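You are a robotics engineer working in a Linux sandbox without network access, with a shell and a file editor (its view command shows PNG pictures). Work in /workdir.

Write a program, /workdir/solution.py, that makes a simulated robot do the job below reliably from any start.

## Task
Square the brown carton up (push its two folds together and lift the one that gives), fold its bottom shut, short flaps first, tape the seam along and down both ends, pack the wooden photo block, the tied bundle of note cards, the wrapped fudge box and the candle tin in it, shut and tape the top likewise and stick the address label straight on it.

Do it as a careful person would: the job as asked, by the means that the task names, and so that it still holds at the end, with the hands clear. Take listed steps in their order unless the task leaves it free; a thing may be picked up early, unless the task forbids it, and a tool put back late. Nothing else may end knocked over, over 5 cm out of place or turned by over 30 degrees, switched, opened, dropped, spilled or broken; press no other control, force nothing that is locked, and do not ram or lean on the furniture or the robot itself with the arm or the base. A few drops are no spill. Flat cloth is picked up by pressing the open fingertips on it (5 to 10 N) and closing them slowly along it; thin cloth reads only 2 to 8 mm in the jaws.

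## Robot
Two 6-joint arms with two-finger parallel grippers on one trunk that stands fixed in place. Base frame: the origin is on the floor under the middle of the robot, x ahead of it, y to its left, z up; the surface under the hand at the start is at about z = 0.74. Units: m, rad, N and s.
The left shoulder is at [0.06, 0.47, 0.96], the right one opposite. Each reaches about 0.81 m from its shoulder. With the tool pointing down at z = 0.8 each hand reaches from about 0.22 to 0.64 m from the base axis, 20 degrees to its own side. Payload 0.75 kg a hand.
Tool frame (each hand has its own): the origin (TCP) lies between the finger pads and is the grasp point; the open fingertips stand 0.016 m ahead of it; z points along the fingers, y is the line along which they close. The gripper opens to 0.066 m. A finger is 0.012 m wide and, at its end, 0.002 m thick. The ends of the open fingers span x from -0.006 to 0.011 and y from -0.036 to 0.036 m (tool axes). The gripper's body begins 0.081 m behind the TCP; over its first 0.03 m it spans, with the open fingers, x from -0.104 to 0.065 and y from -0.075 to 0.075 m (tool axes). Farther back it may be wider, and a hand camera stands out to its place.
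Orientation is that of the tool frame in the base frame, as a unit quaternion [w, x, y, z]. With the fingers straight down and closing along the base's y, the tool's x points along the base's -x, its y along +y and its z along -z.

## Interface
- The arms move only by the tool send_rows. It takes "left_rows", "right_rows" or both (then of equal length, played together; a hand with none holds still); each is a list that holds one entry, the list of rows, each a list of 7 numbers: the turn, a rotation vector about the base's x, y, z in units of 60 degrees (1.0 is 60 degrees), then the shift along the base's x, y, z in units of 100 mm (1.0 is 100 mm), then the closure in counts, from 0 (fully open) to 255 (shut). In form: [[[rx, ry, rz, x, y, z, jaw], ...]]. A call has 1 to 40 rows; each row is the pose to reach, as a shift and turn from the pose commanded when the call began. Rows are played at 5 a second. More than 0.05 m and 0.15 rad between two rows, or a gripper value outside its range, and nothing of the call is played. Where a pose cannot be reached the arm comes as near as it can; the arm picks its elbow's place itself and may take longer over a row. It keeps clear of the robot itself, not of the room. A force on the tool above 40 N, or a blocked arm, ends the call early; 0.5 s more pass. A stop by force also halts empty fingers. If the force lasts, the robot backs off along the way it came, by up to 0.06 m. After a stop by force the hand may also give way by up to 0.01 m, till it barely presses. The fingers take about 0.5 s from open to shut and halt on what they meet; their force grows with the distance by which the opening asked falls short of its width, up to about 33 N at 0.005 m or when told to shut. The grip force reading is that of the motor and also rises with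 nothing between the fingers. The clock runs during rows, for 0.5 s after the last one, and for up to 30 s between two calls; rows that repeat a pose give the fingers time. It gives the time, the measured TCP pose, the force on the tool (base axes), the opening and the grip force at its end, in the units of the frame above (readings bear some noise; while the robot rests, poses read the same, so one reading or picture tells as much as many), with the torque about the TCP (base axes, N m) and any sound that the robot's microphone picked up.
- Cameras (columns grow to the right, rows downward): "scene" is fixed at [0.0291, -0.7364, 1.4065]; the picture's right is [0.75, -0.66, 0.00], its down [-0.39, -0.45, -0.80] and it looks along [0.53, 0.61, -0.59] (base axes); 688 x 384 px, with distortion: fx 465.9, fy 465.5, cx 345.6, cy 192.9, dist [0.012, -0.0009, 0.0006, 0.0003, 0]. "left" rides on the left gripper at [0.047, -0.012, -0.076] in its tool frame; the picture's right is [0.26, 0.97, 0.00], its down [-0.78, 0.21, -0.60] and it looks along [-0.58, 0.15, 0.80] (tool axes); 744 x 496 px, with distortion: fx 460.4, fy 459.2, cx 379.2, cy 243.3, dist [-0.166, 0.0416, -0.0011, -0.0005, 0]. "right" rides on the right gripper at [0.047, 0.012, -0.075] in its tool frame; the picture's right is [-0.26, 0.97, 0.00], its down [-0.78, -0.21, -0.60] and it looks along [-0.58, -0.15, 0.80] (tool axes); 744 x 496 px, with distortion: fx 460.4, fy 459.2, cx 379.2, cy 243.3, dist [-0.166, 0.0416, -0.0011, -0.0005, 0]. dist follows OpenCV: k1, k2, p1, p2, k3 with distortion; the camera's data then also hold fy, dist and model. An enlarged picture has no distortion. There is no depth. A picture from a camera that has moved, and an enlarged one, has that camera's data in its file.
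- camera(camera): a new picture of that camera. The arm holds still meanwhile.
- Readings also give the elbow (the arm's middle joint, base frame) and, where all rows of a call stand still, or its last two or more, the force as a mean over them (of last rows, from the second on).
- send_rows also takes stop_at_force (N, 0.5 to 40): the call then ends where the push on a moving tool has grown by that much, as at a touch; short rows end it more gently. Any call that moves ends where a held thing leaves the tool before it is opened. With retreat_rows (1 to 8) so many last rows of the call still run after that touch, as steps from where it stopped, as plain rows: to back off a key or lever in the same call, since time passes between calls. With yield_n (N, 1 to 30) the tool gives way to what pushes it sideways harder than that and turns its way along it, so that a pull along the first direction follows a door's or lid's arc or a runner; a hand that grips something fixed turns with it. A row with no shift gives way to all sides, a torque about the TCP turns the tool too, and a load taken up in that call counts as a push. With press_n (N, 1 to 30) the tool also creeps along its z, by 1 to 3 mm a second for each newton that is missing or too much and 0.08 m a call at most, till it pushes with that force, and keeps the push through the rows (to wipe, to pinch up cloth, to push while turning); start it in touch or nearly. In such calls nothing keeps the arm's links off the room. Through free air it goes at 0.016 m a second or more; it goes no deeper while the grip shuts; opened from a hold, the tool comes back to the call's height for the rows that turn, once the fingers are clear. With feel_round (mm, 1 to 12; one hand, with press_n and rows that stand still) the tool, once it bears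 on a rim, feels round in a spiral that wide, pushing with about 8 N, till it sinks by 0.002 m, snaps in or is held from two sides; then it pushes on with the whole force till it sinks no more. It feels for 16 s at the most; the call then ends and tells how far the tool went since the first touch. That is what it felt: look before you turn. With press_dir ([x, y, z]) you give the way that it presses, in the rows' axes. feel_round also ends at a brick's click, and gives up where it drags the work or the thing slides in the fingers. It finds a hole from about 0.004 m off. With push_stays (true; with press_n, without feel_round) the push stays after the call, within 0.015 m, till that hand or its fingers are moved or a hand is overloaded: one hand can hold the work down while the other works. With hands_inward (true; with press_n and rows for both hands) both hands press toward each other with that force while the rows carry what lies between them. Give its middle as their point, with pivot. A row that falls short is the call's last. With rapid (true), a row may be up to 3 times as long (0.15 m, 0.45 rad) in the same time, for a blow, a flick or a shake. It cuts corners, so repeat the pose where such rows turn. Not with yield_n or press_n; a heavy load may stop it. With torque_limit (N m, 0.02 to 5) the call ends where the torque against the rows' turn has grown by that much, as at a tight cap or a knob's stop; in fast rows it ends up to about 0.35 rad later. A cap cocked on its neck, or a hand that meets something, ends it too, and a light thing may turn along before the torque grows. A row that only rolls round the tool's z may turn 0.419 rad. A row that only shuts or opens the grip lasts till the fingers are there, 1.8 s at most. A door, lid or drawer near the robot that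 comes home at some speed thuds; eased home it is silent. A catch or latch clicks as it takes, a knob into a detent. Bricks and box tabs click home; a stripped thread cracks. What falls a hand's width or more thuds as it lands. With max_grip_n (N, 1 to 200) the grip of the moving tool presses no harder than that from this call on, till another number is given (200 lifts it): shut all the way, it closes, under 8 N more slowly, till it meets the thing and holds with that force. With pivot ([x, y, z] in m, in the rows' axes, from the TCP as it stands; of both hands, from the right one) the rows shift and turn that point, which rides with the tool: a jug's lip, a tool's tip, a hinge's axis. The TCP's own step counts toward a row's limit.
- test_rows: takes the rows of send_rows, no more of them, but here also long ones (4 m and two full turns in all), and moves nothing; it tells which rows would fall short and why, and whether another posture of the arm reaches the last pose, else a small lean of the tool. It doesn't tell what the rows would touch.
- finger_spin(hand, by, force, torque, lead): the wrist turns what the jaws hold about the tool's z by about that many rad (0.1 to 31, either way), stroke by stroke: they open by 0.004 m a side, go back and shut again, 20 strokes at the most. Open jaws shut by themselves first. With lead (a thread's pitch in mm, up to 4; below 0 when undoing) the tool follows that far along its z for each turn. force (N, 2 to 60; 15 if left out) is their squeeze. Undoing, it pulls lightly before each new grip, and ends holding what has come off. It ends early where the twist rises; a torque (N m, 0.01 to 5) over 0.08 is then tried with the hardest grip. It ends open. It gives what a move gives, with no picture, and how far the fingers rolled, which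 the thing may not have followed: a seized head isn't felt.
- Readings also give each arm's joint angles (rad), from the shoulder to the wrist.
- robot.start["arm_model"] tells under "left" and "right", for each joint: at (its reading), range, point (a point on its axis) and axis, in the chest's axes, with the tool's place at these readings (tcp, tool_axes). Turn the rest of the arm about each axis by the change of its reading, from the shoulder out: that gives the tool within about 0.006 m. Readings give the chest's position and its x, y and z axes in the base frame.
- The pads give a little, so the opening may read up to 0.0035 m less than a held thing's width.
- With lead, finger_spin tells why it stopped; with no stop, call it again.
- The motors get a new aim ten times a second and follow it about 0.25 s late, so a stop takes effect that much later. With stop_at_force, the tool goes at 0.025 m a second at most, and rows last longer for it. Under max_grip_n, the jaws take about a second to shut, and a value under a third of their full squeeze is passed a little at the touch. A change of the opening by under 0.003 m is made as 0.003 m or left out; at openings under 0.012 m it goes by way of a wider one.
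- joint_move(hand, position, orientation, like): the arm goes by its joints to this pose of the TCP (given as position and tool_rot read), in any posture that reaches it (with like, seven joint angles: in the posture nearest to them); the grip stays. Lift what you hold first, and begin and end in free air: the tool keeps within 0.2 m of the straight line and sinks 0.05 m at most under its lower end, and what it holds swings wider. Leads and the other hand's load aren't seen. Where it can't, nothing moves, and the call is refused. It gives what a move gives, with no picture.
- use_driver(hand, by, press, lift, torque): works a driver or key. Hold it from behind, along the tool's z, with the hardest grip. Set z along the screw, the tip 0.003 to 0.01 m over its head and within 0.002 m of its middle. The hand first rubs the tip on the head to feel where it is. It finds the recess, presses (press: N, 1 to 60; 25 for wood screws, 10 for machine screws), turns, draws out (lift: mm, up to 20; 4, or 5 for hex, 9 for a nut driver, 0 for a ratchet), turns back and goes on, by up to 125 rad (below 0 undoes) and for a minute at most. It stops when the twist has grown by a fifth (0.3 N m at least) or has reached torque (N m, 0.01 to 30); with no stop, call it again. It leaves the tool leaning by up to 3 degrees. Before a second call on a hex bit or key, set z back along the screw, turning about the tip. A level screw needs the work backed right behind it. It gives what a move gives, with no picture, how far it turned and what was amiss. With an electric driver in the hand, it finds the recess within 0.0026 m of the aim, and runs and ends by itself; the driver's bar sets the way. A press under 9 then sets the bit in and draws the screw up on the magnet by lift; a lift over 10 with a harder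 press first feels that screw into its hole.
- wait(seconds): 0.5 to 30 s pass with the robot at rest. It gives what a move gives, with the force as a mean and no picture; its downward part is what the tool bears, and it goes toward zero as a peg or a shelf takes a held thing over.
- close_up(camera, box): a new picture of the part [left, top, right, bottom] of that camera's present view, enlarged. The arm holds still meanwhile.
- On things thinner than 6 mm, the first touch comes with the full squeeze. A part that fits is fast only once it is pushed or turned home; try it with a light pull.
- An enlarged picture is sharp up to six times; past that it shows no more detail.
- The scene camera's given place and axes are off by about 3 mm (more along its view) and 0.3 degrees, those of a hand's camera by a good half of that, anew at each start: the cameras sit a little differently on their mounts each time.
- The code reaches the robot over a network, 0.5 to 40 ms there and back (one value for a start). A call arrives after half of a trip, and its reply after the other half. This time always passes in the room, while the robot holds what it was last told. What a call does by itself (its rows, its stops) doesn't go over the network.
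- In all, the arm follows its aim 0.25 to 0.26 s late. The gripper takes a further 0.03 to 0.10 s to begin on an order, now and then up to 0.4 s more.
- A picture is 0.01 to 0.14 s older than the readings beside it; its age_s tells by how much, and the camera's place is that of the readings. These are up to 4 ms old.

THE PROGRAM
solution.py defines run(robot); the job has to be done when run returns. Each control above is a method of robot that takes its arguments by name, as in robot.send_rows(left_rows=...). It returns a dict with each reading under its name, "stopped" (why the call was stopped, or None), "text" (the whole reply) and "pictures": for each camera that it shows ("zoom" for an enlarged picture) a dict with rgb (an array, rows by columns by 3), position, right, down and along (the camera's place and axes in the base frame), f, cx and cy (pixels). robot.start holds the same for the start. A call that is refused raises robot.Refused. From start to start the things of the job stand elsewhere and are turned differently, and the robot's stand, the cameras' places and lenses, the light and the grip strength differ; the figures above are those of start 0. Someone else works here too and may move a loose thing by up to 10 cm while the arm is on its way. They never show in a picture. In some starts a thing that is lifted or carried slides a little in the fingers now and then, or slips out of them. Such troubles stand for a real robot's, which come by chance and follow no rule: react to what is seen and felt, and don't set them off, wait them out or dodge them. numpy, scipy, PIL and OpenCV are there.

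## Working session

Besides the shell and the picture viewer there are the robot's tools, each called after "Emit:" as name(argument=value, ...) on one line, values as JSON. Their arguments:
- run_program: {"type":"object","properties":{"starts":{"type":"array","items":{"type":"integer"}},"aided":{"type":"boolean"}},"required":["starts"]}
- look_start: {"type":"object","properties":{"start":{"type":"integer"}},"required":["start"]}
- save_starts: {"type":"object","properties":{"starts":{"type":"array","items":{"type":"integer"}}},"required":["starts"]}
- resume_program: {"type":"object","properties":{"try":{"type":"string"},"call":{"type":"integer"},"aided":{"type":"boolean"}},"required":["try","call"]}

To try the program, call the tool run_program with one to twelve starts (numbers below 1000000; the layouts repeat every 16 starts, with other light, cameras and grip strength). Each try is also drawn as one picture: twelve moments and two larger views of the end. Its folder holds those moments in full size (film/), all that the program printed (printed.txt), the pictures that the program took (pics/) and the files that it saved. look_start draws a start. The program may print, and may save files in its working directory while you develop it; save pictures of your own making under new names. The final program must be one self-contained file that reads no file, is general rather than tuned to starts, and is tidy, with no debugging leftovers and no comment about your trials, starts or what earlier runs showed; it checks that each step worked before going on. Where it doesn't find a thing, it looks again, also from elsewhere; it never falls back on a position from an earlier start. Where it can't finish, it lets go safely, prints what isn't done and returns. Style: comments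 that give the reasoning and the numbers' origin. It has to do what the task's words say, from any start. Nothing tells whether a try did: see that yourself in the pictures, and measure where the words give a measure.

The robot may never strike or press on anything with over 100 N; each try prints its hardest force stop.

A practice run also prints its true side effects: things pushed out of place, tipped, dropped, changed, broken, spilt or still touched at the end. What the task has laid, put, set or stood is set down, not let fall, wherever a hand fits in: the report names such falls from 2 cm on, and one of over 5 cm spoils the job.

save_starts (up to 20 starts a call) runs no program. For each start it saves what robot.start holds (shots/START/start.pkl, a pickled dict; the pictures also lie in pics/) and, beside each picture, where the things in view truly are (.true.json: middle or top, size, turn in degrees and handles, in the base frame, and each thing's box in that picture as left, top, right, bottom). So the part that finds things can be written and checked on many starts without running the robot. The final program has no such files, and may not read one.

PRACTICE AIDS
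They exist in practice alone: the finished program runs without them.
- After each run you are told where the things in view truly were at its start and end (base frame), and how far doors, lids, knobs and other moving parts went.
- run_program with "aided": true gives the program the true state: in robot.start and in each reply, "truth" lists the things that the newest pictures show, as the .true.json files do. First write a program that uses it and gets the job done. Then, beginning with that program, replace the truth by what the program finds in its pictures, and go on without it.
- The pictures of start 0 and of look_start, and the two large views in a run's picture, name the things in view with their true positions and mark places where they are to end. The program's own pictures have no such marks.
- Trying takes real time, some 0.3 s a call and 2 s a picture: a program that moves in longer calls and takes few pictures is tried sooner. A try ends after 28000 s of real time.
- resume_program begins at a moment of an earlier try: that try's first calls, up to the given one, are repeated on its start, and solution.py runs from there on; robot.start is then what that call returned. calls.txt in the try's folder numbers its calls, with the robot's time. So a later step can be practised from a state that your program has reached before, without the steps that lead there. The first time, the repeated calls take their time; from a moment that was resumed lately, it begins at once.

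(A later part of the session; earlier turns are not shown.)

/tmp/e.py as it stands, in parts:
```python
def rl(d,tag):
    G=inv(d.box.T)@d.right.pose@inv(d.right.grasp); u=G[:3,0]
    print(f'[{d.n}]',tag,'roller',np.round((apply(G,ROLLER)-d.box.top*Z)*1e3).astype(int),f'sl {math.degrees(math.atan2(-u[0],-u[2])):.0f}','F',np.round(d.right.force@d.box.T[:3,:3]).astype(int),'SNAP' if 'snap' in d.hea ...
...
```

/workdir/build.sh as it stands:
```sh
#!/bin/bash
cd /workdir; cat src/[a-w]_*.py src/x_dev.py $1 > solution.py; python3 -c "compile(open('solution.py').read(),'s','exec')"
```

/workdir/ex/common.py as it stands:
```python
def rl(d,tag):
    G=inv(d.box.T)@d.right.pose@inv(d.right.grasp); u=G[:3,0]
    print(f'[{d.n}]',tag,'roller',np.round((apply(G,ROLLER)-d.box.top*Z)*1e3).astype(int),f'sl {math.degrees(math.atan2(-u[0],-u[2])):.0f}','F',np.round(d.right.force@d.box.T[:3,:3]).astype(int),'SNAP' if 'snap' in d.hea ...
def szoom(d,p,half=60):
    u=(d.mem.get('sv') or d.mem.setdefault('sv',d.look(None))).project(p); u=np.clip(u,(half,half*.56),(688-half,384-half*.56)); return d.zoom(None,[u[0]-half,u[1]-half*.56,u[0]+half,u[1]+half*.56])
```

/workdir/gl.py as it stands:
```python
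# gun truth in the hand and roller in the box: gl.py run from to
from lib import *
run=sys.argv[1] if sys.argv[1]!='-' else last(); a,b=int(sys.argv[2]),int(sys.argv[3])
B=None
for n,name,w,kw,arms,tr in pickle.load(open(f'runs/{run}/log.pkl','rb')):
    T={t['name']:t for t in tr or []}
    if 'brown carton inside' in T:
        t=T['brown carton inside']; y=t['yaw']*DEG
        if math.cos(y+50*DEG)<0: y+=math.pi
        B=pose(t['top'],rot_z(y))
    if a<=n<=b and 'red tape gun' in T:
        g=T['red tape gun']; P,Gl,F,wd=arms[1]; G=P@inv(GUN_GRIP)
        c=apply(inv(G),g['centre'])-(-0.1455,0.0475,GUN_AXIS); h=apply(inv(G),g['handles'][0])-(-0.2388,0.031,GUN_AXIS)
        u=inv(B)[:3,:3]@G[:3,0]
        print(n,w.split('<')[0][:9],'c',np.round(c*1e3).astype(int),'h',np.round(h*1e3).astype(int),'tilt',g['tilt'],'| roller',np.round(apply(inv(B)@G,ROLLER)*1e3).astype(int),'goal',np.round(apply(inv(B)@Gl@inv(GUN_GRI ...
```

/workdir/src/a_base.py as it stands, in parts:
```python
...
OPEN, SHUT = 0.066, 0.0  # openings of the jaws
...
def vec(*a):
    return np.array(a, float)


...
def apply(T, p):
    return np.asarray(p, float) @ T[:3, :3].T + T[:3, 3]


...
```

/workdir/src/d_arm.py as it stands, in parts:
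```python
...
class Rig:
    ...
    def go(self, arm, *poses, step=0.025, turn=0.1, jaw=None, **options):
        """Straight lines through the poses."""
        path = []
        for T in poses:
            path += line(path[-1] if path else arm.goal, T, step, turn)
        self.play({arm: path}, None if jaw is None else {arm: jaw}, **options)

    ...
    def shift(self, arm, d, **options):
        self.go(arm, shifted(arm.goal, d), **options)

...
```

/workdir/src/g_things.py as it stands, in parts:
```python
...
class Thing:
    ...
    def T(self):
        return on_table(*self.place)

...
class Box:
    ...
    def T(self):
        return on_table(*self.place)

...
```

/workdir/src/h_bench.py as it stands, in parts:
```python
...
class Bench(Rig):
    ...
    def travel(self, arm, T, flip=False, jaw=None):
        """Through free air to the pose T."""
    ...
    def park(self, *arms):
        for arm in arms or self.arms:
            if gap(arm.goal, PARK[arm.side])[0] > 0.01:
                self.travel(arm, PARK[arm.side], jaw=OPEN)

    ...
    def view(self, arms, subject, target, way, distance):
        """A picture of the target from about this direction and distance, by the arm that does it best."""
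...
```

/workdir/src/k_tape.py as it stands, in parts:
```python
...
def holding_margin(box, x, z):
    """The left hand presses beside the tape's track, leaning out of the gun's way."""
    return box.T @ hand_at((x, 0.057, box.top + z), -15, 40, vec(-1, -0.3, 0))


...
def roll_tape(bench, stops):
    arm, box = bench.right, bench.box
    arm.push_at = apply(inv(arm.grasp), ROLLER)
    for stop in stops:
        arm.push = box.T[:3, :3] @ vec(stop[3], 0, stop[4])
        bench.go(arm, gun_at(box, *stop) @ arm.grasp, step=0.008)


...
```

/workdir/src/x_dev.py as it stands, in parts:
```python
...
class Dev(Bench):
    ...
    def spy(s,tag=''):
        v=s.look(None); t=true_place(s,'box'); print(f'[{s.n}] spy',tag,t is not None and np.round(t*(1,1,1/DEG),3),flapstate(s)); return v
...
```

View /workdir/runs/056_start11/pics/322_left.png

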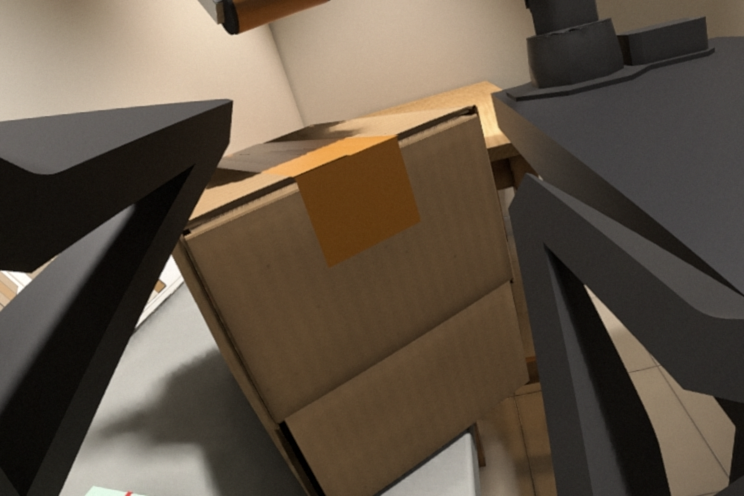

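```bash
cd /workdir && for r in 066_start9 067_start9 068_start9 069_start9 070_start9; do echo == $r; cut -c1-150 runs/$r/out.txt | tail -45; done; tail -5 runs/071_start9/calls.txt | cut -c1-300
```

```text
== 066_start9
[343] (-64, -30) roller [-118.9   -3.   -65.8] sl -31.0 F [-9.1  3.5 -4. ]  
no cut
[344] off roller [-140.    -0.6  -64.8] sl -29.8 F [ 6.2 -3.8 -3.2]  
[345] up roller [-159.7   -2.1   32.7] sl -15.5 F [-1.   0.2 -7.3]  
trial 1.2 -1.5 -0.045
[348] ! ['heard: snap, rip'] @ roll_tape<main
[349] ! ['heard: rip, rip'] @ roll_tape<main
[353] down roller [-107.2    0.7  -39.5] sl -58.1 F [-0.7  0.1 -1.3]  
[354] start roller [-107.4    0.8  -55.1] sl -54.6 F [-7.2  5.1 -7.1]  
[355] (-47, -52) roller [-107.5   -0.1  -57.4] sl -52.7 F [-7.6  5.4 -7.3]  
[356] (-50, -50) roller [-106.9   -0.3  -59.6] sl -50.8 F [-7.3  5.7 -7. ]  
[357] (-52, -48) roller [-107.2   -0.3  -62.5] sl -48.8 F [-6.2  4.9 -7.2]  
[358] (-55, -46) roller [-106.8    0.2  -64.9] sl -46.8 F [-6.8  4.9 -6.6]  
[359] (-57, -44) roller [-107.    -1.   -65.3] sl -45.1 F [-6.9  5.  -6.8]  
[360] (-59, -42) roller [-106.7   -1.1  -68.8] sl -42.9 F [-7.9  4.1 -6.7]  
[361] (-62, -40) roller [-108.5   -1.4  -69.2] sl -41.1 F [-7.   5.4 -6.7]  
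[362] (-64, -38) roller [-110.8   -3.2  -69.4] sl -39.1 F [-8.   5.5 -5.3]  
[363] (-67, -36) roller [-113.9   -3.8  -71.3] sl -37.1 F [-8.3  4.4 -5. ]  
[364] (-69, -34) roller [-117.4   -2.7  -72.1] sl -35.0 F [-8.7  5.2 -5. ]  
[365] (-71, -32) roller [-119.8   -2.8  -72.4] sl -33.1 F [-9.4  4.2 -3.6]  
[366] (-74, -30) roller [-122.8   -3.   -73.1] sl -31.0 F [-9.8  4.2 -2.7]  
no cut
[367] off roller [-139.4   -0.4  -74.2] sl -29.9 F [ 5.3 -3.8 -2.8]  
[368] up roller [-161.5   -0.9   34.8] sl -15.4 F [ 0.4  0.3 -7.8]  
trial 0.0 -3 -0.06
[371] ! ['heard: snap, rip'] @ roll_tape<main
[372] ! ['heard: rip, rip'] @ roll_tape<main
[376] down roller [-107.3   -0.5  -38.7] sl -57.9 F [-1.8 -0.1 -1.5]  
[377] start roller [-107.4   -0.2  -63.4] sl -54.4 F [-2.6  0.6 -1. ]  
[378] (-60, -52) roller [-107.6   -2.2  -75.9] sl -52.2 F [-7.2  4.8 -6.5]  
[379] (-60, -50) roller [-107.2   -1.8  -75.6] sl -50.4 F [-6.5  6.2 -7. ]  
[380] (-60, -48) roller [-107.4   -2.5  -75.2] sl -48.4 F [-6.   5.3 -8. ]  
[381] (-60, -46) roller [-106.8   -2.7  -74.7] sl -46.5 F [-6.6  5.2 -8. ]  
[382] (-60, -44) roller [-106.7   -2.4  -74.5] sl -44.5 F [-6.4  5.7 -8.2]  
[383] (-60, -42) roller [-107.6   -2.3  -71.8] sl -42.6 F [-6.8  5.1 -6.2]  
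[384] (-60, -40) roller [-109.2   -2.9  -70.6] sl -40.8 F [-6.7  4.6 -6.8]  
[385] (-60, -38) roller [-111.7   -2.7  -70.1] sl -38.7 F [-7.7  4.5 -5.5]  
[386] (-60, -36) roller [-113.5   -4.1  -69.6] sl -37.0 F [-7.8  4.7 -5.6]  
[387] (-60, -34) roller [-116.    -4.3  -68.6] sl -34.6 F [-7.6  5.4 -4.8]  
[388] (-60, -32) roller [-117.9   -4.6  -67.4] sl -32.8 F [-8.6  4.6 -5.5]  
[389] (-60, -30) roller [-119.2   -4.6  -66.3] sl -30.8 F [-8.5  4.4 -5. ]  
no cut
[390] off roller [-140.3    0.5  -60.9] sl -29.7 F [ 5.5 -4.5 -2.8]  
[391] up roller [-161.3   -1.9   33.5] sl -15.4 F [-1.  -0.4 -7.4]  
END
== 067_start9
trial -0.15 -0.035
[306] ! ['heard: rip, rip'] @ roll_tape<main
[308] out roller [-150    0  -36] sl -20 F [ 4 -4 -3]  
[309] -20 roller [-150    1  -36] sl -20 F [ 3 -3 -1]  
[310] -16 roller [-149   -1  -43] sl -16 F [-6  5 -6]  
[311] -12 roller [-150   -2  -42] sl -12 F [-5  5 -6]  
[312] -8 roller [-150    0  -43] sl -8 F [-5  5 -6]  
[313] -4 roller [-150   -2  -42] sl -4 F [-4  5 -6]  
[314] 0 roller [-151   -2  -42] sl -0 F [-6  5 -6]  
[315] 4 roller [-152   -2  -39] sl 4 F [-5  6 -5]  
[316] 8 roller [-155   -1  -34] sl 8 F [-5  6 -4]  
[317] 12 roller [-157   -1  -30] sl 12 F [-4  4 -1]  
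[318] 16 roller [-159    0  -25] sl 17 F [-5  4  0]  
[319] off roller [-181    1  -30] sl 16 F [ 3 -5  0]  
[320] up roller [-171    1   38] sl -15 F [ 6 -5 -5]  
trial -0.124 -0.065
[324] ! ['heard: snap, rip, rip, rip'] @ roll_tape<main
[326] out roller [-123    0  -66] sl -66 F [ 1  0 -2]  
[327] -66 roller [-123    0  -66] sl -66 F [ 2 -2 -2]  
[328] -62 roller [-123    0  -74] sl -62 F [-7  5 -8]  
[329] -58 roller [-125    0  -74] sl -58 F [-7  4 -8]  
[330] -54 roller [-123   -1  -73] sl -54 F [-7  6 -7]  
[331] -50 roller [-124   -1  -74] sl -50 F [-6  5 -7]  
[332] -46 roller [-123   -2  -73] sl -46 F [-6  5 -8]  
[333] -42 roller [-123   -1  -73] sl -42 F [-6  5 -7]  
[334] -38 roller [-124   -1  -72] sl -38 F [-6  5 -7]  
[335] -34 roller [-123   -1  -73] sl -34 F [-6  6 -7]  
[336] off roller [-154    0  -67] sl -33 F [ 6 -3 -3]  
[337] up roller [-171    0   33] sl -15 F [-1  0 -8]  
trial -0.124 -0.05
[341] ! ['heard: rip, rip'] @ roll_tape<main
[343] out roller [-123   -1  -51] sl -66 F [ 2  0 -1]  
[344] -66 roller [-123   -1  -51] sl -66 F [ 0  0 -2]  
[345] -62 roller [-124   -2  -59] sl -62 F [-7  5 -7]  
[346] -58 roller [-123   -2  -57] sl -59 F [-7  6 -7]  
[347] -54 roller [-124   -1  -58] sl -54 F [-8  6 -7]  
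[348] -50 roller [-124   -1  -58] sl -50 F [-7  5 -8]  
[349] -46 roller [-125   -2  -59] sl -46 F [-7  5 -8]  
[350] -42 roller [-125   -1  -58] sl -42 F [-6  4 -7]  
[351] -38 roller [-123   -1  -57] sl -38 F [-6  5 -6]  
[352] -34 roller [-125    0  -57] sl -34 F [-6  4 -6]  
[353] off roller [-154    0  -51] sl -34 F [ 5 -4 -3]  
[354] ! ['heard: snap'] @ roll_tape<main
[354] up roller [-173    0   34] sl -15 F [-2  1 -6] SNAP 
END
== 068_start9
[323] wall roller [-108    1  -17] sl -51 F [-9  6 -6]  
[325] L 67 phi 22 a 52 roller [-132   -1  -58] sl -30 F [-5  5 -7]  
[326] L 70 phi 21 a 51 roller [-132   -2  -61] sl -30 F [-3  4 -6]  
[327] L 70 phi 18 a 48 roller [-129   -3  -63] sl -30 F [-5  4 -6]  
[328] L 71 phi 15 a 45 roller [-126   -2  -66] sl -30 F [-4  4 -5]  
[329] L 73 phi 12 a 42 roller [-123   -2  -69] sl -30 F [-5  3 -5]  
[330] L 75 phi 12 a 42 roller [-123   -1  -70] sl -30 F [-7  5 -4]  
[331] L 75 phi 13 a 43 roller [-124   -2  -70] sl -30 F [-8  5 -5]  
[332] L 75 phi 13 a 43 roller [-124   -3  -70] sl -30 F [-8  6 -4]  
[333] L 74 phi 13 a 43 roller [-124   -2  -70] sl -30 F [-8  5 -4]  
[335] off roller [-137   -1  -72] sl -30 F [ 5 -5 -3]  
[336] up roller [-171    0   33] sl -15 F [ 0  1 -7]  
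trial (62, 30, -24) (72, 6, -24)
[339] ! ['heard: snap, rip'] @ roll_tape<main
[340] ! ['heard: rip, rip'] @ roll_tape<main
[340] top roller [-91   0  12] sl -40 F [ 5 -3  1]  rip
[343] wall roller [-108    0  -15] sl -51 F [-9  6 -7]  
[345] L 68 phi 27 a 51 roller [-137   -2  -55] sl -24 F [-5  5 -6]  
[346] L 69 phi 27 a 51 roller [-138   -1  -56] sl -24 F [-3  4 -6]  
[347] L 70 phi 25 a 49 roller [-136   -2  -58] sl -24 F [-3  3 -4]  
[348] L 71 phi 22 a 46 roller [-133   -3  -62] sl -24 F [-3  2 -5]  
[349] L 73 phi 18 a 42 roller [-130   -3  -65] sl -24 F [-3  3 -4]  
[350] L 74 phi 18 a 42 roller [-130   -1  -66] sl -24 F [-6  4 -3]  
[351] L 74 phi 18 a 42 roller [-130   -2  -66] sl -24 F [-8  5 -2]  
[352] L 73 phi 18 a 42 roller [-130   -2  -66] sl -24 F [-8  3 -3]  
[353] L 73 phi 18 a 42 roller [-130   -3  -65] sl -24 F [-8  5 -3]  
[355] off roller [-140   -2  -71] sl -24 F [ 5 -5 -2]  
[356] up roller [-171   -1   33] sl -15 F [-1  1 -8]  
trial (55, 30, -22) (68, 6, -22)
[359] ! ['heard: snap, rip'] @ roll_tape<main
[360] ! ['heard: rip, rip'] @ roll_tape<main
[360] top roller [-90   1  12] sl -40 F [ 5 -3  0]  rip
[363] wall roller [-107    1  -15] sl -51 F [-7  6 -7]  
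[365] L 60 phi 26 a 48 roller [-133   -2  -48] sl -22 F [-5  6 -7]  
[366] L 61 phi 27 a 49 roller [-134   -1  -49] sl -22 F [-2  1 -4]  
[367] L 62 phi 23 a 45 roller [-131   -2  -51] sl -22 F [-2  2 -3]  
[368] L 63 phi 22 a 44 roller [-130   -1  -54] sl -22 F [-1  0 -1]  
[369] L 64 phi 19 a 41 roller [-128   -1  -56] sl -22 F [ 0  0 -2]  
[370] L 66 phi 18 a 40 roller [-127   -1  -59] sl -22 F [-1  0 -2]  
[371] L 67 phi 18 a 40 roller [-128    0  -60] sl -22 F [-4  1  0]  
[372] L 68 phi 19 a 41 roller [-129   -1  -61] sl -22 F [-5  3  0]  
[373] L 71 phi 19 a 41 roller [-130   -2  -63] sl -22 F [-9  4  0]  
[375] off roller [-139    0  -68] sl -22 F [ 4 -4 -2]  
[376] up roller [-170    0   32] sl -15 F [ 0  2 -7]  
END
== 069_start9
trial 20 46 (0.004, 0.004)
[282] ready L 53 phi 18 roller [-124   -3  -46] sl -26 F [-5  7 -6]  
[283] step 0.004 L 71 phi 19 roller [-131    0  -62] sl -26 F [ 4 -4 -3]  
[284] ! ['heard: snap'] @ main
[284] step 0.004 L 104 phi 20 roller [-143    0  -93] sl -30 F [ 4 -5 -3] SNAP 
[287] off L 118 phi 31 roller [-168    0  -94] sl -30 F [ 6 -5 -2]  
[288] up L 81 phi 105 roller [-171   -1   33] sl -15 F [-1  0 -8]  
trial 20 46 (0.012, 0.024)
[291] ! ['heard: rip'] @ roll_tape<main
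[295] ready L 53 phi 19 roller [-125   -2  -45] sl -26 F [-6  6 -6]  
[296] step 0.012 L 72 phi 21 roller [-133   -1  -62] sl -26 F [ 3 -4 -2]  
[297] ! ['heard: snap'] @ main
[297] step 0.024 L 106 phi 21 roller [-145   -2  -93] sl -30 F [ 4 -4 -2] SNAP 
[299] off L 118 phi 31 roller [-168    0  -93] sl -30 F [ 6 -4 -2]  
[300] up L 80 phi 105 roller [-171   -1   34] sl -15 F [-1  1 -7]  
trial 20 46 (0.024, 0.04)
[303] ! ['heard: rip'] @ roll_tape<main
[307] ready L 54 phi 18 roller [-125    0  -46] sl -26 F [-5  5 -6]  
[308] step 0.024 L 72 phi 19 roller [-132    2  -63] sl -26 F [ 5 -5 -3]  
[309] ! ['heard: snap'] @ main
[309] step 0.04 L 106 phi 21 roller [-146    0  -94] sl -30 F [ 4 -3 -3] SNAP 
[311] off L 120 phi 31 roller [-169    0  -95] sl -30 F [ 5 -4 -2]  
[312] up L 80 phi 104 roller [-171   -1   33] sl -15 F [-1  0 -8]  
trial 45 48 (0.012, 0.024)
[315] ! ['heard: rip'] @ roll_tape<main
[319] ready L 50 phi 40 roller [-138   -2  -30] sl -3 F [-5  6 -5]  
[320] step 0.012 L 72 phi 45 roller [-155   -1  -42] sl -3 F [ 4 -4 -2]  
[321] ! ['heard: snap'] @ main
[321] step 0.024 L 110 phi 46 roller [-183   -2  -67] sl -7 F [ 4 -4 -3] SNAP 
[323] off L 126 phi 53 roller [-204    0  -66] sl -7 F [ 4 -4 -3]  
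[324] up L 81 phi 104 roller [-173   -1   32] sl -15 F [-1  0 -7]  
trial 20 54 (0.024, 0.04)
[327] ! ['heard: rip'] @ roll_tape<main
[331] ready L 54 phi 19 roller [-126   -1  -46] sl -34 F [-6  5 -7]  
[332] step 0.024 L 72 phi 21 roller [-133   -1  -62] sl -33 F [ 4 -4 -4]  
[333] ! ['heard: snap'] @ main
[333] step 0.04 L 107 phi 21 roller [-145    0  -95] sl -37 F [ 5 -4 -2] SNAP 
[335] off L 118 phi 32 roller [-169    1  -93] sl -38 F [ 6 -5 -3]  
[336] up L 80 phi 103 roller [-171   -2   31] sl -15 F [-2  0 -7]  
END
== 070_start9
trial 8 52 -0.03
[278] start L 69 phi -110 roller [-27   2  13] sl -20 F [ 4 -3  1]  rip
[299] ! ['heard: snap'] @ main
[299] cut L 97 phi 7 roller [-121    0  -94] sl -44 F [ 5 -4 -2] SNAP 
[301] up L 81 phi 105 roller [-171   -1   34] sl -15 F [ 0  1 -7]  
== mark cut call 308 t 737
trial 8 52 -0.042
[313] ! ['heard: rip'] @ roll_tape<main
[313] start L 54 phi -115 roller [-42   1  13] sl -20 F [0 0 4]  rip
[334] ! ['heard: snap'] @ main
[334] cut L 99 phi 7 roller [-121    0  -96] sl -44 F [ 5 -4 -2] SNAP 
[336] up L 81 phi 104 roller [-172   -1   32] sl -15 F [-1  1 -7]  
trial 8 52 -0.054
[348] ! ['heard: rip'] @ roll_tape<main
[348] start L 42 phi -122 roller [-55   3  13] sl -20 F [0 0 4]  rip
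[369] ! ['heard: snap'] @ main
[369] cut L 98 phi 7 roller [-120    1  -95] sl -44 F [ 5 -5 -2] SNAP 
[371] up L 81 phi 105 roller [-171   -1   34] sl -15 F [-1  0 -7]  
trial 8 52 -0.066
[383] ! ['heard: rip'] @ roll_tape<main
[383] start L 31 phi -132 roller [-65   2  13] sl -20 F [ 0 -1  3]  rip
[403] ! ['heard: snap'] @ main
[403] cut L 95 phi 7 roller [-120    0  -92] sl -44 F [ 5 -4 -1] SNAP 
[405] up L 78 phi 104 roller [-169    0   31] sl -15 F [ 0  1 -8]  
trial 8 66 -0.054
[417] ! ['heard: rip'] @ roll_tape<main
[417] start L 43 phi -121 roller [-53   4  13] sl -20 F [0 1 6]  rip
[437] ! ['heard: snap'] @ main
[437] cut L 94 phi 7 roller [-120    2  -91] sl -58 F [ 5 -5 -2] SNAP 
[439] up L 76 phi 103 roller [-168   -1   30] sl -16 F [-6  4 -4]  
END
322 766.0 s send_rows
323 771.3 s send_rows
324 775.7 s send_rows
325 775.8 s camera
326 780.3 s send_rows
```

```bash
cd /workdir && export OMP_NUM_THREADS=1 OPENBLAS_NUM_THREADS=1; python gl.py 071_start9 277 320 | cut -c1-170; grep -n "class Arm" -A125 src/d_arm.py
```

```text
39:class Arm:
40-    """One arm. `read` and `cmd` are in the motors' terms; `pose` and `goal` are true poses in the room."""
41-
42-    def __init__(self, side, start):
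43-        self.side = side
44-        self.motors, self.chain = (Chain(start["arm_model"][side], np.array(start["chest position"]), side)
45-                                   for _ in range(2))  # as the readings have it, and as it truly stands
46-        self.offset = np.zeros(6)  # true minus read joint angles, found by calibration
47-        self.way = np.zeros(6)  # -1..1: the way each joint last moved
48-        self.trim = np.zeros(6)  # what settling has added to the command
49-        self.carry()
50-        self.push, self.push_at = np.zeros(3), vec(0, 0, TIP)  # the force that the tool is to exert, and where
51-        self.jaw = OPEN
52-        self.astray = True  # the robot's commanded pose is known only roughly; at the start the arm has sagged from it
53-        self.take(start)
54-        self.mount = inv(self.read) @ View(start["pictures"][side]).T
55-        self.rest()
56-
57-    def take(self, reply):
58-        s = self.side
59-        w, x, y, z = reply[s + "_tool_rot"]
60-        self.read = pose(reply[s + "_position"], Rotation.from_quat([x, y, z, w]).as_matrix())
61-        joints = np.delete(np.array(reply[s + "_joint angles"]), 2) * self.chain.sign
62-        self.flip = joints[4] < 0
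63-        q = self.motors.ik(self.read, self.flip)
64-        self.q_read = joints if q is None or np.abs(q - joints).max() > 0.02 else q
65-        self.force = np.array(reply[s + "_contact_force"])
66-        self.torque = np.array(reply[s + "_ft_torque"])
67-        self.width = reply[s + "_gripper_width"]
68-
69-    @property
70-    def q(self):
71-        return self.q_read + self.offset
72-
73-    @property
74-    def pose(self):
75-        return self.chain.fk(self.q)
76-
77-    @property
78-    def tip(self):
79-        return tip_of(self.pose)
80-
81-    @property
82-    def lag(self):
83-        """How far the tool is from where it was sent."""
84-        return self.pose[:3, 3] - self.goal[:3, 3]
85-
86-    def rest(self):
87-        """The commanded pose is the measured one, as after a stop."""
88-        self.cmd, self.goal, self.q_goal = self.read.copy(), self.pose, self.q
89-        self.way, self.trim = np.zeros(6), np.zeros(6)
90-
91-    def ease(self, T, flip=False):
92-        """How far the joints stay from their limits at this pose (rad); below 0 it is out of reach."""
93-        q = self.chain.ik(T, flip)
94-        return -1.0 if q is None else min(self.chain.margin(q - self.offset), abs(q[4]) - 0.15)
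95-
96-    def skin(self, q, width):
97-        """Points on the hand, on what it holds and round the forearm, which is about 0.07 m thick."""
98-        elbow, wrist, T, axes = self.chain.links(q)
99-        forearm = np.linspace(wrist, elbow, 7)[:, None] + 0.038 * np.array([-Z, axes[1], -axes[1]])
100-        return np.r_[apply(T, np.r_[HAND_SKIN, finger_skin(width), self.held]), forearm.reshape(-1, 3)]
101-
102-    @property
103-    def solids(self):
104-        elbow, wrist, T, _ = self.chain.links(self.q)
105-        back, half, thick = np.transpose(FINGER)
106-        fingers = [block(-np.interp(b, back, half), np.interp(b, back, half),
107-                         *sorted(side * (self.width / 2 + vec(0, np.interp(b, back, thick)))), TIP - b, TIP - b + 0.023)
108-                   for b in (0.023, 0.046, 0.069, 0.092) for side in (-1, 1)]
109-        return put(HAND + fingers, T) + [rod(wrist, elbow, 0.04), rod(elbow, self.chain.shoulder, 0.045)]
110-
111-    def carry(self, thing=None, grasp=np.eye(4), load=0.0):
112-        """Note what the hand holds, the tool's pose in that thing's axes, and its mass."""
113-        self.thing, self.grasp, self.load = thing, grasp, load
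114-        parts = put(thing.parts, inv(grasp)) if thing else []
115-        self.held = np.concatenate([part.skin(0.03) for part in parts] or [np.zeros((0, 3))])
116-        self.load_at = self.held.mean(0) if thing else np.zeros(3)
117-
118-    def command(self, T):
119-        """The motor angles to ask for so that the tool comes to rest at the true pose T."""
120-        q = self.chain.ik(T, self.flip)
121-        if q is None or self.chain.margin(q - self.offset) < -0.1:
122-            raise Failed(f"the {self.side} arm can't reach {np.round(T[:3, 3], 3)}")
123-        self.way = np.clip(self.way + (q - self.q_goal) / 0.003, -1, 1)
124-        self.trim *= np.exp(-np.abs(q - self.q_goal) / 0.1)
125-        self.goal, self.q_goal = T, q
126-        sag = WEIGHT_LAG * self.chain.weight_torques(q, self.load, self.load_at)
127-        give = SOFTNESS * self.chain.push_torques(q, self.push, self.push_at)
128-        q = q - self.offset - sag + give + FRICTION_LAG * self.way + self.trim
129-        return np.clip(q, self.chain.low + 0.01, self.chain.high - 0.01)
130-
131-
132-class Rig:
133-    """The robot: both arms, moved by true poses, and the cameras."""
134-
135-    def __init__(self, robot):
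136-        self.robot = robot
137-        self.left, self.right = self.arms = [Arm(side, robot.start) for side in SIDES]
138-        self.heard = ""  # the text of the last reply
139-
140-    def call(self, name, **args):
141-        reply = getattr(self.robot, name)(**args)
142-        self.heard = reply["text"]
143-        if "left_position" in reply:
144-            for arm in self.arms:
145-                arm.take(reply)
146-        return reply
147-
148-    def play(self, paths, jaws=None, **options):
149-        """Move arms along lists of true poses, together; `jaws` gives new openings."""
150-        count = max(len(p) for p in paths.values())
151-        jaws = {arm: (jaws or {}).get(arm, arm.jaw) for arm in paths}
152-        steps = []
153-        last = {arm: arm.cmd for arm in paths}
154-        for i in range(count):
155-            to = {arm: arm.motors.fk(arm.command(p[min(i, len(p) - 1)])) for arm, p in paths.items()}
156-            # A row may be 0.05 m and 0.15 rad long.
157-            n = max(len(line(last[arm], to[arm], 0.048, 0.145)) for arm in paths)
158-            steps += [{arm: blend(last[arm], to[arm], (k + 1) / n) for arm in paths} for k in range(n)]
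159-            last = to
160-        for i in range(0, len(steps), 40):
161-            args = {}
162-            for arm in paths:
163-                rows = [np.r_[rotvec(s[arm][:3, :3] @ arm.cmd[:3, :3].T) / (60 * DEG),
164-                              (s[arm][:3, 3] - arm.cmd[:3, 3]) * 10, round(255 * (1 - jaws[arm] / OPEN))].tolist()
```

```bash
cd /workdir && sed -n 126,256p src/d_arm.py; sed -n 1,126p src/a_base.py
```

```text
        sag = WEIGHT_LAG * self.chain.weight_torques(q, self.load, self.load_at)
        give = SOFTNESS * self.chain.push_torques(q, self.push, self.push_at)
        q = q - self.offset - sag + give + FRICTION_LAG * self.way + self.trim
        return np.clip(q, self.chain.low + 0.01, self.chain.high - 0.01)


class Rig:
    """The robot: both arms, moved by true poses, and the cameras."""

    def __init__(self, robot):
        self.robot = robot
        self.left, self.right = self.arms = [Arm(side, robot.start) for side in SIDES]
        self.heard = ""  # the text of the last reply

    def call(self, name, **args):
        reply = getattr(self.robot, name)(**args)
        self.heard = reply["text"]
        if "left_position" in reply:
            for arm in self.arms:
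                arm.take(reply)
        return reply

    def play(self, paths, jaws=None, **options):
        """Move arms along lists of true poses, together; `jaws` gives new openings."""
        count = max(len(p) for p in paths.values())
        jaws = {arm: (jaws or {}).get(arm, arm.jaw) for arm in paths}
        steps = []
        last = {arm: arm.cmd for arm in paths}
        for i in range(count):
            to = {arm: arm.motors.fk(arm.command(p[min(i, len(p) - 1)])) for arm, p in paths.items()}
            # A row may be 0.05 m and 0.15 rad long.
            n = max(len(line(last[arm], to[arm], 0.048, 0.145)) for arm in paths)
            steps += [{arm: blend(last[arm], to[arm], (k + 1) / n) for arm in paths} for k in range(n)]
            last = to
        for i in range(0, len(steps), 40):
            args = {}
            for arm in paths:
                rows = [np.r_[rotvec(s[arm][:3, :3] @ arm.cmd[:3, :3].T) / (60 * DEG),
                              (s[arm][:3, 3] - arm.cmd[:3, 3]) * 10, round(255 * (1 - jaws[arm] / OPEN))].tolist()
                        for s in steps[i:i + 40]]
                args[arm.side + "_rows"] = [rows]
            reply = self.call("send_rows", **args, **options)
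            for arm in paths:
                arm.cmd, arm.jaw = steps[i:i + 40][-1][arm], jaws[arm]
            self.check(reply, paths)

    def check(self, reply, moved):
        if reply["stopped"] and "now the measured one" in reply["text"]:
            for arm in self.arms:
                arm.rest()
        elif reply["stopped"] or "out of reach" in reply["text"]:
            for arm in moved:
                arm.rest()
                arm.astray = True
        else:
            return
        raise Failed(f"a move ended early: {reply['stopped'] or 'out of reach'}")

    def go(self, arm, *poses, step=0.025, turn=0.1, jaw=None, **options):
        """Straight lines through the poses."""
        path = []
        for T in poses:
            path += line(path[-1] if path else arm.goal, T, step, turn)
        self.play({arm: path}, None if jaw is None else {arm: jaw}, **options)

    def both(self, left, right, step=0.025, turn=0.1, jaws=None, **options):
        goals = dict(zip(self.arms, (left, right)))
        n = max(len(line(arm.goal, T, step, turn)) for arm, T in goals.items())
        self.play({arm: [blend(arm.goal, T, (i + 1) / n) for i in range(n)] for arm, T in goals.items()},
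                  jaws, **options)

    def shift(self, arm, d, **options):
        self.go(arm, shifted(arm.goal, d), **options)

    def grip(self, arm, jaw, **options):
        self.play({arm: [arm.goal]}, {arm: jaw}, **options)

    def swing(self, arm, T):
        """Through free air by the joints, which keeps off the wrist's singular line."""
        q = arm.chain.ik(T, arm.flip)
        if q is None:
            raise Failed(f"the {arm.side} arm can't reach {np.round(T[:3, 3], 3)}")
        self.play({arm: [arm.chain.fk(p) for p in joint_line(arm.q_goal, q)]})

    def jump(self, arm, q):
        """A short joint_move. It can bend the wrist the other way, and it sets the commanded pose anew."""
        before, arm.flip = arm.flip, q[4] < 0
        try:
            asked = arm.command(arm.chain.fk(q))
        finally:
            arm.flip = before
        arm.cmd, arm.astray = arm.motors.fk(asked), False
        like = np.insert(asked * arm.chain.sign, 2, 0).tolist()
        self.check(self.call("joint_move", hand=arm.side, position=arm.cmd[:3, 3].tolist(),
                             orientation=quaternion(arm.cmd[:3, :3]), like=like), [arm])

    def regain(self):
        """Make sure that the commanded poses are known."""
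        for arm in self.arms:
            if arm.astray:
                self.jump(arm, arm.q - vec(0, 0.05, 0, 0, 0, 0))

    def settle(self, *arms, within=0.0015, tries=2):
        """In free air: trim the command until the readings say that the tool is at its goal."""
        for _ in range(tries):
            off = [arm for arm in arms if np.linalg.norm(arm.lag) > within]
            if not off:
                return
            for arm in off:
                miss = np.clip(arm.q_goal - arm.q, -0.04, 0.04)
                # A joint that must turn back has to cross its friction band first.
                back = (miss * arm.way < 0) & (np.abs(miss) > 0.002)
                arm.trim += np.where(miss * arm.way < 0, 0, 0.8 * miss)
                arm.way = np.where(back, 0.8 * np.sign(miss), arm.way)
            self.play({arm: [arm.goal] for arm in off})

    def look(self, source):
        """A picture from an arm's camera or, with None, from the scene camera; a hand's has its true pose."""
        name = source.side if source else "scene"
        return self.placed(View(self.call("camera", camera=name)["pictures"][name]), source)

    def zoom(self, source, box):
        reply = self.call("close_up", camera=source.side if source else "scene", box=[int(b) for b in box])
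        return self.placed(View(reply["pictures"]["zoom"]), source)

    def placed(self, view, source):
        view.arm = source
        if source:
            view.q_read, view.width = source.q_read.copy(), source.width
            view.T = source.pose @ source.mount
        return view
import collections
import contextlib
import functools
import itertools
import math

import numpy as np
import cv2
from scipy.linalg import block_diag
from scipy.sparse.csgraph import shortest_path
from scipy.spatial import cKDTree
from scipy.spatial.transform import Rotation

X, Y, Z = np.eye(3)
DEG = math.pi / 180
SIDES = ("left", "right")
TABLE = 0.74
OPEN, SHUT = 0.066, 0.0  # openings of the jaws


class Failed(Exception):
    """A step did not work out."""


class Moved(Failed):
    """A thing isn't where it was, so the step has to be planned anew."""


class NoRoom(Failed):
    """No plan was found, so trying again is of no use."""


def vec(*a):
    return np.array(a, float)


def unit(v):
    v = np.asarray(v, float)
    return v / (np.linalg.norm(v) + 1e-12)


def rot(axis, angle=None):
    """Rotation matrix from an axis and angle, or from a rotation vector."""
    v = np.asarray(axis, float) if angle is None else unit(axis) * angle
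    return cv2.Rodrigues(v.reshape(3, 1).copy())[0]


def rot_x(a):
    c, s = math.cos(a), math.sin(a)
    return np.array([[1, 0, 0], [0, c, -s], [0, s, c]])


def rot_y(a):
    c, s = math.cos(a), math.sin(a)
    return np.array([[c, 0, s], [0, 1, 0], [-s, 0, c]])


def rot_z(a):
    c, s = math.cos(a), math.sin(a)
    return np.array([[c, -s, 0], [s, c, 0], [0, 0, 1]])


def rotvec(R):
    return Rotation.from_matrix(R).as_rotvec()


def pose(p=(0, 0, 0), R=None):
    T = np.eye(4)
    T[:3, 3] = p
    if R is not None:
        T[:3, :3] = R
    return T


def inv(T):
    return pose(-T[:3, :3].T @ T[:3, 3], T[:3, :3].T)


def apply(T, p):
    return np.asarray(p, float) @ T[:3, :3].T + T[:3, 3]


def shifted(T, d):
    return pose(T[:3, 3] + d, T[:3, :3])


def turned(T, axis, angle, about):
    """The pose T after a turn about a line through the point `about`."""
    R = rot(axis, angle)
    return pose(about + R @ (T[:3, 3] - about), R @ T[:3, :3])


def aim(z, y):
    """Tool axes with the fingers along z, closing as nearly along y as that allows."""
    z = unit(z)
    x = unit(cross(y, z))
    return np.column_stack([x, cross(z, x), z])


def blend(A, B, s):
    R = rot(rotvec(B[:3, :3] @ A[:3, :3].T) * s) @ A[:3, :3]
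    return pose(A[:3, 3] + s * (B[:3, 3] - A[:3, 3]), R)


def gap(A, B):
    """Distance and angle between two poses."""
    return np.linalg.norm(B[:3, 3] - A[:3, 3]), np.linalg.norm(rotvec(B[:3, :3] @ A[:3, :3].T))


def line(A, B, step=0.025, turn=0.1):
    """Poses from A (left out) to B in even steps."""
    d, a = gap(A, B)
    n = max(1, math.ceil(d / step), math.ceil(a / turn))
    return [blend(A, B, (i + 1) / n) for i in range(n)]


def wrap(a, period=2 * math.pi):
    return (a + period / 2) % period - period / 2


def cross(a, b):
    return vec(a[1] * b[2] - a[2] * b[1], a[2] * b[0] - a[0] * b[2], a[0] * b[1] - a[1] * b[0])


def heading(a):
    return vec(math.cos(a), math.sin(a), 0)
```

```bash
cd /workdir && cat > ex/cut7.py <<'E'
RESUME=('067_start9','margin')
def main(bench,L,R):
    left, box = bench.left, bench.box
    def lookat():
        roll_tape(bench,[(-0.17,0.04,-15,0,0)]); rl(bench,'up')
        left.push = np.zeros(3); bench.shift(left, box.T[:3, :3] @ vec(0, 0.04, 0.04)); bench.park(left)
        roll_tape(bench,[(-0.05,0.09,0,0,0)])
        bench.view([left],box,apply(box.T,(-0.1,0,box.top-0.04)),box.T[:3,:3]@vec(-0.7,0.7,0.5),0.22); bench.park(left); bench.spy()
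    def again():
        bench.travel(left, holding_margin(box, -0.04, 0.03), jaw=SHUT)
        left.push = -12 * Z
        bench.go(left, holding_margin(box, -0.04, 0.002), step=0.008)
        roll_tape(bench,[(-0.05,0.03,-20,0,0),(-0.05,0.01,-20,0,-3)]); rl(bench,'top')
    bench.spy()
    for k,(F,depth) in enumerate([(6,0.055),(6,0.07)]):
        if k: again()
        else: roll_tape(bench,[(-0.03, 0.01, -20, 0, -3)])
        roll_tape(bench,[(-0.1, 0.01, -58, 0, -3)]); rl(bench,'end')
        roll_tape(bench,[(-0.122, 0.012, -58, 0, 0), (-0.122, -0.004, -58, 0, 0)])
        for f in (2,4,F):
            roll_tape(bench,[(-0.112, -0.004, -58, f, 0)]); rl(bench,f'wall {f}')
        roll_tape(bench,[(-0.112,-depth,-56,F,-1.5)]); rl(bench,'down')
        for sl in range(-50,-25,4):
            roll_tape(bench,[(-0.112,-depth,sl,F,0)]); rl(bench,sl)
            if 'snap' in bench.heard: break
        roll_tape(bench,[(-0.14,-depth,sl,0,0)]); rl(bench,'off'); lookat()
E
cat ex/common.py ex/cut7.py > /tmp/e.py; ./build.sh /tmp/e.py
```

```text
(no output)
```

Emit:
resume_program(try="067_start9", call=277, aided=true)

```text
start 9: the program ran to its end; ended at 781 s after 51 calls; force stops 0; side effects: parcel gun is still touched; picture: runs/072_start9/film.png
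truly, at the start (base frame, m): brown carton middle [0.45, -0.099, 0.742], turned -90.0 degrees; wooden photo block middle [0.352, 0.093, 0.752], turned -87.0 degrees; brown carton inside top [0.408, -0.099, 0.813], turned -90.0 degrees; tied bundle of note cards middle [0.443, 0.129, 0.75], turned 171.0 degrees; wrapped fudge box middle [0.34, 0.181, 0.757], turned 23.0 degrees; candle tin middle [0.315, 0.275, 0.757], turned 67.0 degrees; address label middle [0.598, 0.122, 0.815], turned -73.0 degrees; brown carton front bottom flap middle [0.366, -0.099, 0.742], turned to 0.0 degrees (shut 90.0, open 0.0); brown carton left bottom flap middle [0.37, -0.069, 0.748], turned to 0.0 degrees (shut 90.0, open 0.0); brown carton left wall middle [0.45, -0.068, 0.748], turned to 2.0 degrees (shut 90.0, open 0.0); brown carton back bottom flap middle [0.367, -0.239, 0.751], turned to 0.0 degrees (shut 90.0, open 0.0); brown carton back wall middle [0.451, -0.238, 0.751], turned to 178.0 degrees (shut 90.0, open 0.0); brown carton right bottom flap middle [0.371, -0.269, 0.744], turned to -0.0 degrees (shut 90.0, open 0.0); brown carton right wall middle [0.451, -0.269, 0.744], turned to 2.0 degrees (shut 90.0, open 0.0); brown carton left top flap middle [0.53, -0.068, 0.748], turned to 0.0 degrees (shut 90.0, open 0.0); brown carton front top flap middle [0.534, -0.098, 0.742], turned to 0.0 degrees (shut 90.0, open 0.0)
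truly, at the end (base frame, m): brown carton middle [0.307, -0.076, 0.859], turned -47.0 degrees; brown carton inside top [0.36, -0.028, 0.901], turned -47.0 degrees; tied bundle of note cards middle [0.291, 0.294, 0.75], turned 180.0 degrees; wrapped fudge box middle [0.526, 0.309, 0.757], turned 90.0 degrees; candle tin middle [0.612, 0.307, 0.757], turned 66.0 degrees; address label middle [0.598, 0.122, 0.815], turned -73.0 degrees; red tape gun middle [0.349, -0.022, 1.133], turned -173.0 degrees; brown carton front bottom flap middle [0.333, -0.052, 0.907], turned to 90.2 degrees (shut 90.0, open 0.0); brown carton back bottom flap middle [0.39, -0.007, 0.907], turned to 90.3 degrees (shut 90.0, open 0.0); brown carton left bottom flap middle [0.316, 0.019, 0.903], turned to 90.0 degrees (shut 90.0, open 0.0); brown carton right bottom flap middle [0.407, -0.077, 0.903], turned to 90.0 degrees (shut 90.0, open 0.0); brown carton left wall middle [0.293, 0.046, 0.859], turned to 87.8 degrees (shut 90.0, open 0.0); brown carton back wall middle [0.416, 0.017, 0.859], turned to 92.2 degrees (shut 90.0, open 0.0); brown carton right wall middle [0.431, -0.104, 0.859], turned to 87.8 degrees (shut 90.0, open 0.0); brown carton left top flap middle [0.293, 0.046, 0.779], turned to 0.0 degrees (shut 90.0, open 0.0); brown carton front top flap middle [0.308, -0.076, 0.775], turned to 0.8 degrees (shut 90.0, open 0.0)
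truly, parts that move: brown carton front bottom flap turns from 90 (shut) to 0 (open) degrees: 0 at the start, 0 to 90.3 on the way, 90.2 at the end; brown carton left bottom flap turns from 90 (shut) to 0 (open) degrees: 0 at the start, 0 to 90 on the way, 90 at the end; brown carton left wall turns from 90 (shut) to 0 (open) degrees: 2 at the start, 2 to 87.9 on the way, 87.8 at the end; brown carton back bottom flap turns from 90 (shut) to 0 (open) degrees: 0 at the start, 0 to 90.3 on the way, 90.3 at the end; brown carton back wall turns from 90 (shut) to 0 (open) degrees: 178 at the start, 92.1 to 178 on the way, 92.2 at the end; brown carton right bottom flap turns from 90 (shut) to 0 (open) degrees: -0 at the start, -0 to 90 on the way, 90 at the end; brown carton right wall turns from 90 (shut) to 0 (open) degrees: 2 at the start, 2 to 87.9 on the way, 87.8 at the end; brown carton left top flap turns from 90 (shut) to 0 (open) degrees: 0 at the start, 0 to 0 on the way, 0 at the end
```

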